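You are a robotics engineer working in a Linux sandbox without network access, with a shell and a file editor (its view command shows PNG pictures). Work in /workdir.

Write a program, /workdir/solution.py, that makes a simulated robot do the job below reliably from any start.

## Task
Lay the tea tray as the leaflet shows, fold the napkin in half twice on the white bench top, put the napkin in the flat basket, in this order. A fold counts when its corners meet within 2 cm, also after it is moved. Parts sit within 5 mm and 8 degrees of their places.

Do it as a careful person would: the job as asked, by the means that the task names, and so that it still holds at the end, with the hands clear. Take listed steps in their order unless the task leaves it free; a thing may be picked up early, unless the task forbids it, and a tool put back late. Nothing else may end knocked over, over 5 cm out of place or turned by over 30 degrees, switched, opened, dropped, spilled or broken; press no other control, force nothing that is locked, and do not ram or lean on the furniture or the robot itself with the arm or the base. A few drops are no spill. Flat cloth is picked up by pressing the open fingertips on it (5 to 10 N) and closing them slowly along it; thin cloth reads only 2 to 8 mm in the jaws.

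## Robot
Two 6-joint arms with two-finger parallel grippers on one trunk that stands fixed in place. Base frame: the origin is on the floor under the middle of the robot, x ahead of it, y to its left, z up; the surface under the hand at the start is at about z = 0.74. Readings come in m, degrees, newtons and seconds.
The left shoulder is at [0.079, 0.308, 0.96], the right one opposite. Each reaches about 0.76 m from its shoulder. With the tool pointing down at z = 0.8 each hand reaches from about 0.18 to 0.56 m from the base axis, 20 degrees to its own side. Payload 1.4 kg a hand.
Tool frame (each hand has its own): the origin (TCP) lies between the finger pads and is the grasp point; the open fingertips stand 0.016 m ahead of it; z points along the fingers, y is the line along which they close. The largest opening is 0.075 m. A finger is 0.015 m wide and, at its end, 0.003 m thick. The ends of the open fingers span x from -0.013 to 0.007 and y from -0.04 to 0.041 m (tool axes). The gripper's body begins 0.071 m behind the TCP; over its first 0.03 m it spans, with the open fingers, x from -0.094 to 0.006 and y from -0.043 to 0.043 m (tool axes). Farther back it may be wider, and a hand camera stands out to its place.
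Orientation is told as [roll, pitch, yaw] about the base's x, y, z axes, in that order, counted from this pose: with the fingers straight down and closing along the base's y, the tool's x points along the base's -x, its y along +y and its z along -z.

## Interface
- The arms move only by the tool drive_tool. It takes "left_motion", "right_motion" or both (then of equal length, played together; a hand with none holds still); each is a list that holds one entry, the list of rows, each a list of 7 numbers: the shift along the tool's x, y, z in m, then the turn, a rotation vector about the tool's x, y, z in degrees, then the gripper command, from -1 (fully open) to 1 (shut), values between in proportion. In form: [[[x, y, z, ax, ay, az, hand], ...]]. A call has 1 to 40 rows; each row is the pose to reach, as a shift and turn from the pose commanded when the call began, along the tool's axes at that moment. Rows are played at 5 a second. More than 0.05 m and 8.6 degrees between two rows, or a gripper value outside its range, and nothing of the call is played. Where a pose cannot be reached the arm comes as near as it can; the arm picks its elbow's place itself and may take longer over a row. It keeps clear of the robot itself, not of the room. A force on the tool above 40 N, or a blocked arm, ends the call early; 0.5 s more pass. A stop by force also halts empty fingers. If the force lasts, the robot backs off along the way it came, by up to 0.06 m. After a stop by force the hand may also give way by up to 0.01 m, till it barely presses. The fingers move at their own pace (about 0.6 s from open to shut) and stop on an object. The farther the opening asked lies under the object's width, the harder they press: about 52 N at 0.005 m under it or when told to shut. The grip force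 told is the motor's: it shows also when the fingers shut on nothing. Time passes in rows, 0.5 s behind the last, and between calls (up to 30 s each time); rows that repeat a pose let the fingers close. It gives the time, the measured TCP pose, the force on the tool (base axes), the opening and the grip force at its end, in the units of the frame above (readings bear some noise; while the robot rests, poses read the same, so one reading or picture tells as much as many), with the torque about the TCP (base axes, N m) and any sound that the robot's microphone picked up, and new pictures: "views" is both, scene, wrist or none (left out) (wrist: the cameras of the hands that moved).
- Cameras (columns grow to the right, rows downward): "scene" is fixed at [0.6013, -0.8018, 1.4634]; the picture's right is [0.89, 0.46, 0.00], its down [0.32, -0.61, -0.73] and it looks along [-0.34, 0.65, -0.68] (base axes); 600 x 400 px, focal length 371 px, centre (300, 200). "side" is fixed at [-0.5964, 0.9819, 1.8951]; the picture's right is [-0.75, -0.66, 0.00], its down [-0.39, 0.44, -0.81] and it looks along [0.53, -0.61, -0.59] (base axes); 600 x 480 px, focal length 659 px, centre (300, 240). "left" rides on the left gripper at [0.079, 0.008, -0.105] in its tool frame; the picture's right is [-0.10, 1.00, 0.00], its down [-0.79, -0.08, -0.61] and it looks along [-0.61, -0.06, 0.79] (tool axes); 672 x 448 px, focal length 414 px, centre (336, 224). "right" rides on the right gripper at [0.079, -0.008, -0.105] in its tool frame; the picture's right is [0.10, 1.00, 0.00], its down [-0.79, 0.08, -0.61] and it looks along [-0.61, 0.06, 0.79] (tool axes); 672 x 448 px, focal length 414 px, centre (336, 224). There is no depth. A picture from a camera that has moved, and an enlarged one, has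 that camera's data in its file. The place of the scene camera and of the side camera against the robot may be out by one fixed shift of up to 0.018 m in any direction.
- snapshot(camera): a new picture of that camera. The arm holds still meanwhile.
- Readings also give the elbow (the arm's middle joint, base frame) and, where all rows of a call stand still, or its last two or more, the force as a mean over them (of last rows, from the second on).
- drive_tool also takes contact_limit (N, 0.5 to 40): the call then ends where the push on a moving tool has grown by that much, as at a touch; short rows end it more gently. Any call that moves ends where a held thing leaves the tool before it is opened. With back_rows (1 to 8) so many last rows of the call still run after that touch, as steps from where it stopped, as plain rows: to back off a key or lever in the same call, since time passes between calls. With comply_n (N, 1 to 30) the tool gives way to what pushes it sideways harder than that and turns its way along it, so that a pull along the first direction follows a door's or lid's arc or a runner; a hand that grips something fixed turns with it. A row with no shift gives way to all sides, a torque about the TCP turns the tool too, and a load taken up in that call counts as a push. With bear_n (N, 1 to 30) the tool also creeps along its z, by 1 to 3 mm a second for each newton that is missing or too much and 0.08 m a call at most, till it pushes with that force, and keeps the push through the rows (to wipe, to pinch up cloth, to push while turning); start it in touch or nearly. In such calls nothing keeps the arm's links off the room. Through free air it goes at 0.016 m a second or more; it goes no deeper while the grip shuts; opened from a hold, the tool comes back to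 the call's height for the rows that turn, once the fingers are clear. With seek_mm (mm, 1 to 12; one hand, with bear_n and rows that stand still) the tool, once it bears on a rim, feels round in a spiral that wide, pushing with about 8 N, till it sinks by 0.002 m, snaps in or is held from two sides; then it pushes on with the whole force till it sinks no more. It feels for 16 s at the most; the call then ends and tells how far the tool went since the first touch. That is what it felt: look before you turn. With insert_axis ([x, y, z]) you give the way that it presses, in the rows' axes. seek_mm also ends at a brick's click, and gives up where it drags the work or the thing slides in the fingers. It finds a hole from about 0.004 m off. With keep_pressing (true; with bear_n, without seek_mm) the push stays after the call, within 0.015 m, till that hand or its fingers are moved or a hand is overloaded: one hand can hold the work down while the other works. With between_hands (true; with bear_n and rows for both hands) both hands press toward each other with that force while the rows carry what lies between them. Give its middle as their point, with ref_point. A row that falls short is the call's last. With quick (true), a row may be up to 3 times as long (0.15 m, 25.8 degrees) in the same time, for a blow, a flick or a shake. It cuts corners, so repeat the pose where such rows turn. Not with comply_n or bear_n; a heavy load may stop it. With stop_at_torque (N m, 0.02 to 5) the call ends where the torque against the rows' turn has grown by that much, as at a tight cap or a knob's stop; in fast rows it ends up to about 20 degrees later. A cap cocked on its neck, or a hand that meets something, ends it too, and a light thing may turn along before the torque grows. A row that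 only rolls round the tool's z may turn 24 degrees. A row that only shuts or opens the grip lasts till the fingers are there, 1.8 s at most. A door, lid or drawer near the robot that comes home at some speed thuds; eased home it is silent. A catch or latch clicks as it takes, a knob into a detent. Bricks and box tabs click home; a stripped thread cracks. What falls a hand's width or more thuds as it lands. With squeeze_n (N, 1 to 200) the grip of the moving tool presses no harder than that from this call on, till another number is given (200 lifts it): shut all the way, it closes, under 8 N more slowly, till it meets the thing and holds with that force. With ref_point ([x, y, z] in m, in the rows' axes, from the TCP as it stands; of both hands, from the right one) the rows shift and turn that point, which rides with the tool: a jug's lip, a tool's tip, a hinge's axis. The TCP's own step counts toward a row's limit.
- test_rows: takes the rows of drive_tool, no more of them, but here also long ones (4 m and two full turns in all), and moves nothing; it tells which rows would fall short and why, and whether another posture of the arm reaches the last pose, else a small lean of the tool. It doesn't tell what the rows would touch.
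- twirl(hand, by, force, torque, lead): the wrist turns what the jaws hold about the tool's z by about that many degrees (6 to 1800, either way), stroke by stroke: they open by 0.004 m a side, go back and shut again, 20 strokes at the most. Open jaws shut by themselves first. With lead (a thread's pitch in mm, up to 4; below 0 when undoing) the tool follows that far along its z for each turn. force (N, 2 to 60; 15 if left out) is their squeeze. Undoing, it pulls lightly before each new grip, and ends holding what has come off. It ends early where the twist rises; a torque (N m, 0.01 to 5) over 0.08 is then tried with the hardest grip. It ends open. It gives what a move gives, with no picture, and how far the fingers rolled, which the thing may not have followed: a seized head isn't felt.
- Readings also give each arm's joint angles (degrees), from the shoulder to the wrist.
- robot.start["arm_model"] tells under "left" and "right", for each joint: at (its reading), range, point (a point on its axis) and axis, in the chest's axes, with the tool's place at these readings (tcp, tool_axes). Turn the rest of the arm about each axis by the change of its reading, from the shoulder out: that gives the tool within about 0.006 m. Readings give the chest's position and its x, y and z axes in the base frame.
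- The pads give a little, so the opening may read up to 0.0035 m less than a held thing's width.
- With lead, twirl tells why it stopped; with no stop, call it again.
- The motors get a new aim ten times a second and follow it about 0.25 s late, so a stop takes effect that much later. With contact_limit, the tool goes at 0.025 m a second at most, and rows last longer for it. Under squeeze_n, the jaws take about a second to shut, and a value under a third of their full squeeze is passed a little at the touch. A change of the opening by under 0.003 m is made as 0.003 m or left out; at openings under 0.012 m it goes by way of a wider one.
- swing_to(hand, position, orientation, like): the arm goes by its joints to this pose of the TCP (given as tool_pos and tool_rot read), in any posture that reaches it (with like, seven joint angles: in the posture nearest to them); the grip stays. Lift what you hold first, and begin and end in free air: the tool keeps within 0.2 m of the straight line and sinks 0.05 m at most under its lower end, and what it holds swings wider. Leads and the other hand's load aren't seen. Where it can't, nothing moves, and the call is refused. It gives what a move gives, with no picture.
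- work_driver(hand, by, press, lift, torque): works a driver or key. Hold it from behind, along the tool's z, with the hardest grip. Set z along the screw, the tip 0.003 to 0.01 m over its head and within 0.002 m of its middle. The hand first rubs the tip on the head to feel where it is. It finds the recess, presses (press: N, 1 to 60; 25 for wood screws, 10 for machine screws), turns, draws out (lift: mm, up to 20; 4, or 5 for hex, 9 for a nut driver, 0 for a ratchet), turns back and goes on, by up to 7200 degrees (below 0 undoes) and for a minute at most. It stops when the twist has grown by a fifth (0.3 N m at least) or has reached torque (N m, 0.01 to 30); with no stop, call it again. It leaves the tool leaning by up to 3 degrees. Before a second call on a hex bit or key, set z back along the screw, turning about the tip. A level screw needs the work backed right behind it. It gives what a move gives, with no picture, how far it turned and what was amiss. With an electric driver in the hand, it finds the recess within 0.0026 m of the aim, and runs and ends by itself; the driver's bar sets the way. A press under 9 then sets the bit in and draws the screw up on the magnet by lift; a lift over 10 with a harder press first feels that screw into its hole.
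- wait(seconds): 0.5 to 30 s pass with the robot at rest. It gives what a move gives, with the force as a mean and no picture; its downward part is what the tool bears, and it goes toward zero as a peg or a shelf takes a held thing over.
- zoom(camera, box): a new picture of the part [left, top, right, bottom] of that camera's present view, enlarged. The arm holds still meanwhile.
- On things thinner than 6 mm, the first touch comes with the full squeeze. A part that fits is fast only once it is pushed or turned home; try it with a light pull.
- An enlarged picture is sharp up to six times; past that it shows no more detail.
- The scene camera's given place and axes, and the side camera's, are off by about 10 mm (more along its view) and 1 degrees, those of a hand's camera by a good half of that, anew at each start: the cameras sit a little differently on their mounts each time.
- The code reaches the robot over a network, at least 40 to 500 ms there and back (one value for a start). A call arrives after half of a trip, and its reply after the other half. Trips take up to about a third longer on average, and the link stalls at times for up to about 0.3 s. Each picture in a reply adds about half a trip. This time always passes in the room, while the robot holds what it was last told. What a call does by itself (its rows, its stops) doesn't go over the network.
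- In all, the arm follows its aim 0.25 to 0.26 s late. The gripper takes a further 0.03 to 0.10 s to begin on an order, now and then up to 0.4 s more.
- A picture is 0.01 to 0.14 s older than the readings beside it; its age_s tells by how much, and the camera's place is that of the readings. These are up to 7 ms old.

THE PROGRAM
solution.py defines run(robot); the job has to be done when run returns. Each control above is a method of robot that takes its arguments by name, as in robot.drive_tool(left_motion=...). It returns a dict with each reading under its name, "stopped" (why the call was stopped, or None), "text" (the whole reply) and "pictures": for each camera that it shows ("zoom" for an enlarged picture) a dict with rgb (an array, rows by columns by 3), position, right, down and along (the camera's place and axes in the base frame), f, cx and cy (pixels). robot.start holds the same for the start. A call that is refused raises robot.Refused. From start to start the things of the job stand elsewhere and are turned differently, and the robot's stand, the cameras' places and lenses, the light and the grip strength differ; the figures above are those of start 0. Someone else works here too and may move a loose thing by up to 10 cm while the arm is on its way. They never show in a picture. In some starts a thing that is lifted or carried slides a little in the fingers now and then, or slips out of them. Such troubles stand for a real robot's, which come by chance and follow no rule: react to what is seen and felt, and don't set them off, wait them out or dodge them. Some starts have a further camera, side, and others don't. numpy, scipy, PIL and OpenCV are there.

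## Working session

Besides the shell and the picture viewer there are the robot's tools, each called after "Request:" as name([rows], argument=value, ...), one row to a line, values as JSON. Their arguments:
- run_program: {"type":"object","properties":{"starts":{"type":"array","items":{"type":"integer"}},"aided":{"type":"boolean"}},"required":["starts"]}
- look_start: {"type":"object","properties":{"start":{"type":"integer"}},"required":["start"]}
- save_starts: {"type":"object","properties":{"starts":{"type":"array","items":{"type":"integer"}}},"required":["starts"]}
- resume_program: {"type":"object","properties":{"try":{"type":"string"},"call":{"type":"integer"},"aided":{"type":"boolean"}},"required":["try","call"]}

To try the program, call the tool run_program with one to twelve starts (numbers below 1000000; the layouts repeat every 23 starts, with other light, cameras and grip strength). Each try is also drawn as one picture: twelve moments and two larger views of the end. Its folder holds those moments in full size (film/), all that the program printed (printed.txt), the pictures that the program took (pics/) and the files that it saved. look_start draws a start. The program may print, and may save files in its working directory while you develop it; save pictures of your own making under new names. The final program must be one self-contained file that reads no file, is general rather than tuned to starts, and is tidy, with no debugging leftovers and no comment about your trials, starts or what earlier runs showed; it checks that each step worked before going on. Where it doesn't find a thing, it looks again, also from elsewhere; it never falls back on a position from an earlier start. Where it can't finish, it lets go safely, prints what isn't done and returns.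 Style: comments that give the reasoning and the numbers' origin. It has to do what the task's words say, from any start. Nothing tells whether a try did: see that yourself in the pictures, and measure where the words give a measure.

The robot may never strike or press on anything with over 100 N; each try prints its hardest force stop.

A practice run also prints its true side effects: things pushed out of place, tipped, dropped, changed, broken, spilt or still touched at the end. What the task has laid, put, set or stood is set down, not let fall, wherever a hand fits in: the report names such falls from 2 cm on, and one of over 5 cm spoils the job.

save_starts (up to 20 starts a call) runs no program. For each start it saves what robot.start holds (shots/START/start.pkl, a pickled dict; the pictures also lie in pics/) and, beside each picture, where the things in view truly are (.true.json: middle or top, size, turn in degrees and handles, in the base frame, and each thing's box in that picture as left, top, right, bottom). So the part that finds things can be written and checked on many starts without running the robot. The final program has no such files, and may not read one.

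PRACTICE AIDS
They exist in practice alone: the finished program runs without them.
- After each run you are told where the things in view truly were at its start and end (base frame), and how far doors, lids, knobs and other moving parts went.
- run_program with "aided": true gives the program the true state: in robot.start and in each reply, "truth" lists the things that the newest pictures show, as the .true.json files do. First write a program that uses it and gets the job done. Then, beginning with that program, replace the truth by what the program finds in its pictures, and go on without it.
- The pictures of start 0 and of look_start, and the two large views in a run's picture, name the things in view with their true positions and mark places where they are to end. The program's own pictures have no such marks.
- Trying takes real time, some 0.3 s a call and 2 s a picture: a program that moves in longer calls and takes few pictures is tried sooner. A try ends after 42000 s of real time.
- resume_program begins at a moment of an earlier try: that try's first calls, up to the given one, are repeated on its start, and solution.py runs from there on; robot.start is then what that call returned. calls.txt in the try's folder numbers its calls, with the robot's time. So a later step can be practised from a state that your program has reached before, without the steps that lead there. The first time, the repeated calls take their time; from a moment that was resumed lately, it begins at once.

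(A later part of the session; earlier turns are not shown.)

```bash
cd /workdir && ls && wc -l src/*.py
```

```text
build.sh
cal1.py
cal2.py
cal3.py
cal4.py
caldata.pkl
caldata2.pkl
chk.py
crop.py
dev_util.py
dr.sh
dry.py
e1.py
e2.py
e3.py
exp
fake.py
fing.pkl
fing.py
fr.py
lay.py
leaf.pkl
lib.py
mk.sh
old
pics
rp.py
runs
seq.py
sh.py
shapes.pkl
shots
show.py
shp.py
shpfit.py
shut.py
solution.py
src
start0
stops.py
sub.py
sv.py
t1.py
t10.py
t100.py
t101.py
t102.py
t103.py
t104.py
t105.py
t106.py
t107.py
t108.py
t109.py
t11.py
t110.py
t111.py
t112.py
t113.py
t114.py
t115.py
t116.py
t117.py
t118.py
t119.py
t12.py
t120.py
t121.py
t122.py
t123.py
t124.py
t125.py
t13.py
t14.py
t15.py
t16.py
t17.py
t18.py
t19.py
t2.py
t20.py
t21.py
t22.py
t23.py
t24.py
t25.py
t26.py
t27.py
t28.py
t29.py
t3.py
t30.py
t31.py
t32.py
t33.py
t34.py
t35.py
t36.py
t4.py
t40.py
t41.py
t42.py
t43.py
t44.py
t45.py
t46.py
t47.py
t48.py
t49.py
t5.py
t50.py
t51.py
t52.py
t53.py
t54.py
t55.py
t56.py
t57.py
t58.py
t59.py
t6.py
t60.py
t61.py
t62.py
t63.py
t64.py
t65.py
t66.py
t67.py
t68.py
t69.py
t7.py
t70.py
t71.py
t72.py
t73.py
t74.py
t75.py
t76.py
t77.py
t8.py
t80.py
t81.py
t82.py
t83.py
t84.py
t85.py
t86.py
t9.py
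t90.py
t91.py
t92.py
t93.py
t94.py
t95.py
t96.py
t97.py
t98.py
t99.py
tr.sh
v
vw.py
    78 src/10_geometry.py
   162 src/20_arm.py
   113 src/25_body.py
   133 src/30_view.py
   244 src/35_calibrate.py
    98 src/40_shapes.py
   227 src/45_parts.py
    40 src/47_leaflet.py
   214 src/50_room.py
   171 src/60_survey.py
   481 src/70_tray.py
   172 src/80_napkin.py
   277 src/82_pinch.py
   407 src/85_folds.py
    47 src/90_run.py
  2864 total
```

```bash
cd /workdir && cat src/85_folds.py
```

```text
# ---------------------------------------------------------------- folding the napkin
#
# The napkin is 304 mm square and limp. A flap that is turned over springs back and drags its layers apart,
# so both folds are draped: the cloth is lifted till it hangs and is then laid down in the wanted shape.
# The tables give fingertip places in mm in a Sheet, and way, lean, tilt and spin in degrees.

def crowding(room, us, vs, sheet):
    """What it costs that a rectangle of the bench is near other things; as a last resort the cloth may brush a rim."""
    points = sheet.at(*np.moveaxis(grid_over(*np.transpose([us, vs]), 10).reshape(-1, 2, 1), 1, 0))
    gaps = [(abs(thing.local(points)[:, :2]) - half).max(axis=1) for thing, half in ((room.tray, TRAY_HALF), (room.basket, BASKET_HALF))]
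    gaps += [np.linalg.norm((points - part.place)[:, :2], axis=1) - part.kind.shape.radius for part in room.parts]
    gap = np.min(gaps + [room.leaflet.distance(points)])
    return strain(max(gap, 0.008), 0.035, 0.008) + 1000 * max(0, 0.008 - gap) if gap > -0.01 else np.inf


def best_sheet(ys, price, planners):
    """The sheet that is cheapest with its price and its plans, each made by planner(sheet, limit).

    Every second place and turn is tried first, and then those round the best, or all if none will do.
    """
    xs, ways = np.arange(0.26, 0.43, 0.02), rad(np.arange(0, 41, 8))
    best, best_index, least = None, None, np.inf
    for index in sorted(map(np.array, product(*(range(len(values)) for values in (xs, ys, ways)))), key=lambda index: (index % 2 == 0).any()):
        if best and (index % 2 == 0).any() and abs(index - best_index).max() > 1:
            continue
        sheet = min((Sheet(np.array([xs[index[0]], ys[index[1]] + nudge, BENCH]), ways[index[2]]) for nudge in (0, -0.007, 0.007)), key=price)
        cost = price(sheet)
        for planner in planners:
            cost += planner(sheet, least - cost).cost if cost < least else 0
        if cost < least:
            best, best_index, least = sheet, index, cost
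    if not best:
        raise Trouble('there is no room on the bench to fold the napkin in')
    trace('SHEET', best.origin, round(np.degrees(best.way)), round(least, 1))
    return best


# First fold: both hands pinch the centre line, so that the halves hang down equally, and draw it toward the
# robot till the napkin lies behind it as a strip. Rows: v from the strip's crease, z, lean.
# The hems, 140 mm below the pinch, first graze the bench and so come to trail; a slack lay would tuck them under.
FIRST_LAY = [(223, 175, 12), (223, 145, 12), (213, 127, 12), (148, 120, 12), (108, 95, 15), (73, 60, 35), (40, 28, 38), (18, 6, 38)]
# With 55 mm between the fingertips the ridge is high enough to be held.
RIDGE_GAP = 0.055


def first_stations(arm, line, half, strip, tilt, spin):
    def station(sheet, u, v, z, lean, leans, *more):
        return Station(sheet.pinch(arm, u - arm.sign * half, v, z, 0, lean, -tilt * np.sign(spin), spin), ((), leans, (), ()), *more)
    in_air = (12, -12, 22, -24)
    return ([station(line, 0, 0, 0, -0.3, (), RIDGE_GAP, lambda pinch: raised([pinch], 0.05)), station(line, 0, 0, 175, 0, in_air)]
            + [station(strip, 152, v, z, lean, in_air if z > 90 else (-12,)) for v, z, lean in FIRST_LAY[:-1]]
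            + [station(strip, 152, *FIRST_LAY[-1], (-12,), 0.016, lambda pinch: [pinch.backed(0.05)])])


def plan_first_fold(planner, line, half, strip, limit=np.inf):
    """Each hand keeps one tilt throughout, since a change would twist the crease; it has its camera outside if it can.

    Tilted fingers press with a corner and may gather too much cloth, so a tilt is dear.
    """
    hands, extra = [], 0.0
    for arm in planner.gauges:
        best, least, price = None, limit - extra, 0.0
        for tilt, side in sorted(product((0, 8, 16, 24, 32), (1, -1)), key=lambda style: style[0] - 10 * style[1]):
            stations, cost = first_stations(arm, line, half, strip, tilt, 90 * side * arm.sign), tilt * (tilt + 24) / 32 + 1 - side
            total = cost + planner.arrange([[station] for station in stations], least - cost).cost
            if total < least:
                best, least, price = stations, total, cost
        if not best:
            return NO_PLAN
        hands, extra = hands + [best], extra + price
    plan = planner.arrange(list(zip(*hands)), limit - extra)
    return plan._replace(cost=plan.cost + extra)


def strip_spot(planner, line, half):
    """Where the strip is best laid: in easy reach for this fold and, unless sliding it comes cheaper, for the next."""
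    def pick_or_slide(strip, limit):
        # The cloth may come to lie 15 mm nearer to the trunk than it was meant to.
        return Plan(min(plan_pick(planner, strip.moved(0, -15), min(limit, DEAREST_PICK)).cost, SLIDE_PRICE), None)
    return best_sheet(line.origin[1] + np.arange(-0.06, 0.22, 0.02), partial(crowding, planner.room, (0, 305), (0, 235)),
                      [pick_or_slide, partial(plan_first_fold, planner, line, half)])


def first_fold(room, attempt):
    """Fold the flat napkin to a strip with its crease toward the robot."""
    cloth, square, planner = room.cloth, room.cloth.squared(0.0), Planner(room)
    left, right = cloth.middle_of_side(-square.u), cloth.middle_of_side(square.u)
    # The pinches sit 22 and 28 mm inside the side hems, and a new attempt tries 4 mm farther in; much more, and the ends flare.
    line, half = Sheet((left + right) / 2, heading(right - left) + np.pi / 2).moved(-3, 0), apart(left, right) * 500 - 25 - 4 * attempt
    probe('flat', line, half)
    strip = strip_spot(planner, line, half)
    stages = plan_first_fold(planner, line, half, strip).stages
    for arm in room.body.arms:
        room.park(arm)
    pinch_shut(room, stages[0], RIDGE_GAP, lean_on(room, stages[0], RIDGE_GAP, 11))
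    probe('pinched', line)
    move(room, [raised(stages[0], 0.012)], 0.004)
    move(room, stages[1:4], 0.014)
    move(room, stages[3:4], rows=6)
    check_cloth(stages[3])
    room.napkin = strip.moved(152, 74)
    move(room, stages[4:-1])
    move(room, stages[-1:], 0.008)
    probe('laid', strip)
    let_go(room, stages[-1])


# Second fold, taking up: the right hand grips the crease at the strip's left end and lifts it, turning so
# that the end of the strip stands on edge like a fin. The left hand can then grip the fin's free corner,
# both its layers, by their faces.
CREASE_GAP, FIN_GAP = 0.04, 0.064
FIN_LIFT = [(28, 20, 45, 10, 35, -8, -65), (50, 43, 80, 25, 45, -5, -35), (68, 58, 96, 45, 45, 0, 0)]
# Where the fin's free corner hangs, and where the corner is to be in the left hand (tool axes, from the fingertips).
FIN_CORNER, BITE = (6, 157, 32), np.array([-0.031, 0.0, -0.012])
# Each hand's row while the strip hangs from both: v, z over the table's, way, lean, tilt, spin; and its leeway.
HANGING = {'left': ((122, 0, -90, 25, 0, -100), ((), (-10, 10, 20, 30), (12, 24), (-15,))),
           'right': ((18, -8, 5, 55, 0, 0), ((15, -15), (-10, 10), (), ()))}
HANG_HEIGHT = 305
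# These grips are delicate and leave the arms little leeway; where they cost too much, the strip is slid elsewhere first.
DEAREST_PICK, SLIDE_PRICE = 9, 16


def hanging(room, sheet, u, z, twist=0):
    """Stations that hold the strip's end level. `twist` turns the right hand toward the way that the strip is drawn."""
    stations = []
    for arm in room.body.arms:
        (v, higher, way, lean, tilt, spin), leeway = HANGING[arm.side]
        stations.append(Station(sheet.pinch(arm, u, v, z + higher, way, lean, tilt, spin + twist * (arm.sign < 0)), leeway))
    return stations


def fin_company(pinch):
    """The two pinches from which the left hand looks at the corner, and the one from which it goes in."""
    return [pinch.backed(0.085).shifted(side * pinch.axes[:, 1]) for side in (-0.03, 0.03)] + [pinch.backed(0.04)]


def plan_pick(planner, strip, limit=np.inf):
    left, right = planner.gauges
    crease = Station(strip.pinch(right, 19, 14, 1, 0, 20, -10, -90), ((10, -10, -20), (8, -6), (), ()),
                     CREASE_GAP, partial(crease_company, CREASE_GAP))
    lifts = [Station(strip.pinch(right, *row), ((-15,), (10,), (), ())) for row in FIN_LIFT]
    corner = strip.pinch(left, *FIN_CORNER, -90, 35, 0, -130)
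    grip = Station(corner.shifted(-corner.axes @ BITE), ((20,), (10, -10), (), ()), FIN_GAP, fin_company)
    rise = [Station(strip.pinch(left, 37, 128, 72, -90, 30, 0, -120), ((), (10, 20), (12, 24), ())),
            Station(strip.pinch(right, 45, 25, 110, 25, 50, 0, 0), ((-15,), (-10,), (), ()))]
    return planner.arrange([[crease], [lifts[0]], [lifts[1]], [grip, lifts[2]], rise, hanging(planner.room, strip, 40, 200),
                            hanging(planner.room, strip, 20, HANG_HEIGHT)], limit)


def plan_slide(planner, strip, goal, limit=np.inf):
    """Both shut hands lean on the strip's centre line, pointing away from their shoulders, and go with it."""
    def station(sheet, arm, u):
        way = np.degrees(arm.bearing(strip.at(u, 74))[0] - strip.way)
        return Station(sheet.pinch(arm, u, 74, 0, way, 15, 0, 0), ((20, -20, 40, -40), (-10, 10, 20), (), ()),
                       company=lambda pinch: raised([pinch], 0.05))
    return planner.arrange([[station(sheet, arm, u) for arm, u in zip(planner.gauges, (55, 245))]
                            for sheet in (strip, strip.halfway(goal), goal)], limit)


def slide_strip(room, strip):
    """Slide the strip to where its end is easy to take. Pressed by two fingertips, both layers go along."""
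    planner = Planner(room)

    def price(goal):
        return 20 * apart(goal.origin, strip.origin) + sum(crowding(room, (0, 305), (0, 150), sheet) for sheet in (goal, strip.halfway(goal)))
    # It may end a centimetre short of its goal, or beyond it.
    picks = [lambda goal, limit, by=by: plan_pick(planner, goal.moved(by, by), limit) for by in (-7, 7)]
    goal = best_sheet(room.basket.place[1] + np.arange(0.22, 0.46, 0.02), price, picks + [partial(plan_slide, planner, strip)])
    stages = plan_slide(planner, strip, goal).stages
    for arm in room.body.arms:
        room.park(arm)
    pushes = lean_on(room, stages[0], 0.0, 7)
    room.napkin = goal.moved(152, 74)
    move(room, stages[1:] + stages[-1:], 0.008, pushes=pushes)
    probe('slid', goal)
    unpress(room, stages[-1], pushes)
    move(room, [raised(stages[-1], 0.05)], 0.008)
    room.park(room.body.left)


def handy_strip(room):
    """The frame of the strip, once it lies where its end can be taken."""
    strip = room.cloth.near_left(room.napkin.way)
    if not plan_pick(Planner(room), strip, DEAREST_PICK).stages:
        probe('slide', strip)
        slide_strip(room, strip)
        find_napkin(room, FOLDED_EDGE)
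    return room.cloth.near_left(room.napkin.way)


def take_corner(room, strip, grip, fin):
    """Grip the fin's free corner with the left hand, which first looks at it from two sides."""
    views, looks = [], fin_company(grip)[:2]
    hover(room, looks[0], FIN_GAP)
    for look in looks:
        move(room, [[look]])
        room.body.settle([grip.arm], 0.002, 1)
        views.append(room.body.look(grip.arm))
    expected = strip.at(*FIN_CORNER)
    corner = raised_corner(room, views, expected, expected - fin.tips)
    corner = probe('corner', strip, corner, 2)
    if np.linalg.norm(corner - expected) > 0.045:
        raise Trouble('the end of the strip has not come up')
    grip = grip.shifted(corner - grip.tips - grip.axes @ BITE)
    if room.gauge(grip.arm, alone=True, touching=True)(grip.reached(grip.arm.goal), FIN_GAP) < -0.004:
        raise Trouble('there is no room for the left hand at the corner')
    move(room, [[grip.backed(0.04)], [grip]], 0.008)
    room.body.settle([grip.arm], 0.0015, 2)
    change_jaws(room, [grip], 0.012)
    shut(room, [grip])
    try:
        check_cloth([grip], 0.0014)
    except Trouble:
        change_jaws(room, [grip], FIN_GAP)
        move(room, [[grip.backed(0.085)]], 0.008)
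        raise


def take_end(room, strip, attempt):
    """Take the strip by its left end with both hands and lift it till it hangs free."""
    left, right = room.body.arms
    stages = plan_pick(Planner(room), strip).stages
    if not stages:
        raise Trouble('the hands do not reach the end of the strip')
    room.park(left)
    take_crease(room, deeper(stages[0][0], attempt), CREASE_GAP, run_up=attempt % 2)
    grip, fin = stages[3]
    move(room, stages[1:3] + [[fin]])
    room.body.settle([right], 0.002, 2)
    probe('fin', strip)
    try:
        take_corner(room, strip, grip, fin)
    except Trouble:
        # The end goes back the way it came, so that the strip lies flat for another attempt.
        room.park(left)
        move(room, [stages[2], stages[1], raised(stages[0], 0.006)], 0.008)
        let_go(room, [right.pinch])
        raise
    move(room, stages[4:], 0.014)
    check_cloth(stages[-1])
    probe('hang', strip)


# Second fold, laying: rows (u, z, twist) in a Sheet that has the strip's free end at u = 0. The end grazes the
# bench, is dragged a little so that it lies straight, and half of the strip is paid out behind it.
SECOND_LAY = [(-60, HANG_HEIGHT, 0), (-50, 280, 12), (-25, 262, 24), (43, 240, 40), (97, 198, 40), (130, 162, 36), (146, 144, 32)]
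# Then the held end goes back over the laid half, the jaws turning to lie flat: the left hand's row, the right one's.
FOLD_BACK = [((114, 122, 130, -86, 32, 0, -97), (114, 17, 127, 0, 55, 0, 0)),
             ((72, 122, 92, -82, 42, 0, -94), (76, 17, 93, 0, 52, 0, -38)),
             ((40, 122, 51, -77, 50, 0, -91), (45, 17, 56, 0, 48, 0, -68)),
             ((19, 122, 20, -75, 55, 0, -90), (24, 17, 28, 0, 45, 0, -85))]
BACK_LEEWAY = ((15, -15), (10, -10), (12, 24), ()), ((15,), (-10, -20), (), (20,))
LOWER_CORNER = (0, 138)


def plan_lay(planner, spot, limit=np.inf):
    stages = [hanging(planner.room, spot, *row) for row in SECOND_LAY]
    stages += [[Station(spot.pinch(arm, *row), leeway) for arm, row, leeway in zip(planner.gauges, rows, BACK_LEEWAY)]
               for rows in FOLD_BACK]
    stages[-1][0] = stages[-1][0]._replace(gap=0.016, company=lambda pinch: [pinch.shifted(-0.012 * UP), pinch.backed(0.05)])
    stages[-1][1] = stages[-1][1]._replace(gap=0.02, company=lambda pinch: [pinch.shifted(-0.035 * spot.v)])
    return planner.arrange(stages, limit)


def lay_spot(room):
    """Where the second fold is best made: in easy reach, and so that the packet can be drawn into the basket."""
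    planner = Planner(room)
    return best_sheet(room.basket.place[1] + np.arange(0.22, 0.46, 0.02),
                      lambda sheet: crowding(room, (-50, 185), (-15, 170), sheet) + detour(room, sheet),
                      [partial(plan_stow, planner), partial(plan_lay, planner)])


def second_fold(room, attempt):
    """Fold the strip to a packet that has its crease on the right, toward the basket."""
    left, right = room.body.arms
    was_moved(room, room.basket)
    strip, spot = handy_strip(room), lay_spot(room)
    probe('strip', strip)
    stages = plan_lay(Planner(room), spot).stages
    take_end(room, strip, attempt)
    room.napkin = spot.moved(76, 64)
    move(room, stages[:1], 0.012)
    move(room, stages[:1], rows=5)
    probe('over', spot)
    move(room, stages[1:4])
    probe('drawn', spot)
    move(room, stages[4:7])
    probe('apex', spot)
    # Halfway back the left hand's camera sees the lower corner, and the rest of the way is aimed at that.
    move(room, stages[7:9], 0.01)
    lower = expected = spot.at(*LOWER_CORNER)
    for _ in range(3):
        lower, sure = flat_corner(room, room.body.look(left), lower, spot.v - spot.u)
        if sure:
            break
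        move(room, [[pinch.shifted(lower - expected) for pinch in stages[8]]], 0.008)
    # The corner that shows is that of the outer of two layers; the aim is halfway between theirs.
    lower = lower + 0.0035 * spot.u
    lower = probe('lower', spot, lower, 0)
    lower = lower - 0.006 * spot.v
    move(room, [[pinch.shifted(lower - expected) for pinch in stage] for stage in stages[8:] + stages[-1:]], 0.008)
    probe('down', spot)
    change_jaws(room, [right.pinch.opened(0.016)], 0.02)
    move(room, [[right.pinch.shifted(0.006 * UP - 0.035 * spot.v)]], 0.008)
    last = left.pinch._replace(tips=at_height(lower - left.pinch.axes @ BITE, BENCH + 0.009))
    move(room, [[last]] * 2, 0.006)
    probe('low', spot)
    let_go(room, [last])
    move(room, [raised([left.pinch], 0.03)])


# ---------------------------------------------------------------- into the basket
#
# Hung from one pinch the packet would fall open. So it is drawn along the bench by its crease, which keeps
# the layers trailing in line, and over the basket's rim.

# The grip is near the closed corner, where it drags no layer over another: mm in from the crease and from the near side.
BITE_DEPTH, BITE_ALONG, PIN_GAP = 16, 40, 0.07
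# Held off its middle, the packet trails square to the basket when it is drawn this many degrees aslant.
SLANT = 26
# Rows (u, v, z, lean) in the lane. The hand overshoots, so that the trailing hems drop off the rim.
INTO_BASKET = [(0, 199, 50, 40), (0, 144, 52, 40), (0, 64, 48, 35), (0, 10, 42, 30), (8, -18, 40, 28), (1, -3, 24, 22), (0, 0, 11, 20)]


def basket_sheet(room):
    """The frame in the basket's middle whose v leads out over its left side."""
    return Sheet(room.basket.place, np.pi / 2 + wrapped(4 * room.basket.yaw) / 4)


def lane(room):
    """The frame where the pinch is to end for the packet to lie in the basket's middle; v leads back along its way."""
    square = basket_sheet(room)
    return Sheet(square.at(BITE_ALONG - 83, BITE_DEPTH - 83), square.way - rad(SLANT))


def detour(room, packet):
    """What it costs that the packet has too short a run to swing into the lane."""
    aside, run, _ = lane(room).local(packet.at(152 - BITE_DEPTH, BITE_ALONG))
    return max(0, abs(aside) - 0.6 * (run - INTO_BASKET[0][1])) / 20


def scoop_company(grip):
    """The wide open hand with its lower fingertip just under the crease, beside it, and above that."""
    under, beside = (grip.opened(FULL_GAP).shifted(-back * flat(grip.way)) for back in (0.01, 0.036))
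    return [under, beside, beside.shifted(0.04 * UP)]


def plan_stow(planner, packet, limit=np.inf, crease=152):
    (left, right), way_in, leeway = planner.gauges, lane(planner.room), ((), (-10, 10), (10, 20, -10, -20), ())
    pin = Station(packet.pinch(left, 40, 72, 0, -90, 30, 0, 0), ((15, -15, 30, -30), (-10, 10), (), ()), PIN_GAP,
                  lambda pinch: raised([pinch], 0.04))
    grip = packet.pinch(right, crease - BITE_DEPTH, BITE_ALONG, 1, 90, 35, 0, 90)
    stages = [[pin, Station(grip, ((), (), (10, -10, -20), ()), FULL_GAP, scoop_company)],
              [Station(grip.shifted(0.008 * packet.u + 0.021 * UP), leeway)]]
    stages += [[Station(way_in.pinch(right, u, v, z, SLANT, lean, 0, 90), leeway)] for u, v, z, lean in INTO_BASKET]
    return planner.arrange(stages, limit)


def take_packet(room, pin, grip):
    """Slide the right hand's lower finger under the crease and shut it, while the left hand holds the layers in place."""
    left, right = room.body.arms
    under, beside, above = scoop_company(grip)
    room.park(right)
    hover(room, pin.shifted(0.04 * UP), PIN_GAP)
    hover(room, above, FULL_GAP)
    check_unmoved(room, right)
    touch_bench(room, beside, beside.tips[2] - grip.tips[2])
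    move(room, [raised([beside], 0.005), raised([under], 0.002)], 0.005)
    room.body.settle([right], 0.001, 2)
    move(room, [raised([pin], 0.016), [pin]], 0.005)
    pushes = press(room, [pin], 7)
    for attempt in range(3):
        bite = deeper(grip, attempt)
        if attempt:
            change_jaws(room, raised(scoop_company(bite)[:1], 0.002), FULL_GAP)
        change_jaws(room, [bite.opened(0.012)], 0.012)
        shut(room, [bite])
        # Under 2.3 mm the jaws hold only the outer layer, which they would draw off the inner one.
        if right.gap > 0.0023:
            break
    unpress(room, [pin], pushes)
    move(room, [raised([pin], 0.04)], 0.008)
    room.park(left)
    check_cloth([grip])


def stow(room, attempt):
    """Draw the packet into the basket."""
    was_moved(room, room.basket)
    packet = room.cloth.near_left(room.napkin.way)
    crease = packet.local(room.cloth.hem(packet.at(100, BITE_ALONG), packet.u))[0]
    probe('packet', packet, crease)
    stages = plan_stow(Planner(room), packet, crease=crease).stages
    if not stages:
        raise Trouble('the hands do not reach the folded napkin')
    pin, grip = stages[0]
    take_packet(room, pin, deeper(grip, attempt))
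    probe('gripped', packet)
    move(room, stages[1:2], 0.008)
    move(room, stages[2:3], 0.01)
    check_cloth(stages[2])
    room.napkin = Sheet(room.basket.place, basket_sheet(room).way - np.pi / 2)
    probe('entry', basket_sheet(room))
    move(room, stages[3:-1])
    move(room, stages[-1:], 0.008)
    probe('in', basket_sheet(room))
    let_go(room, stages[-1], 0.04)
```

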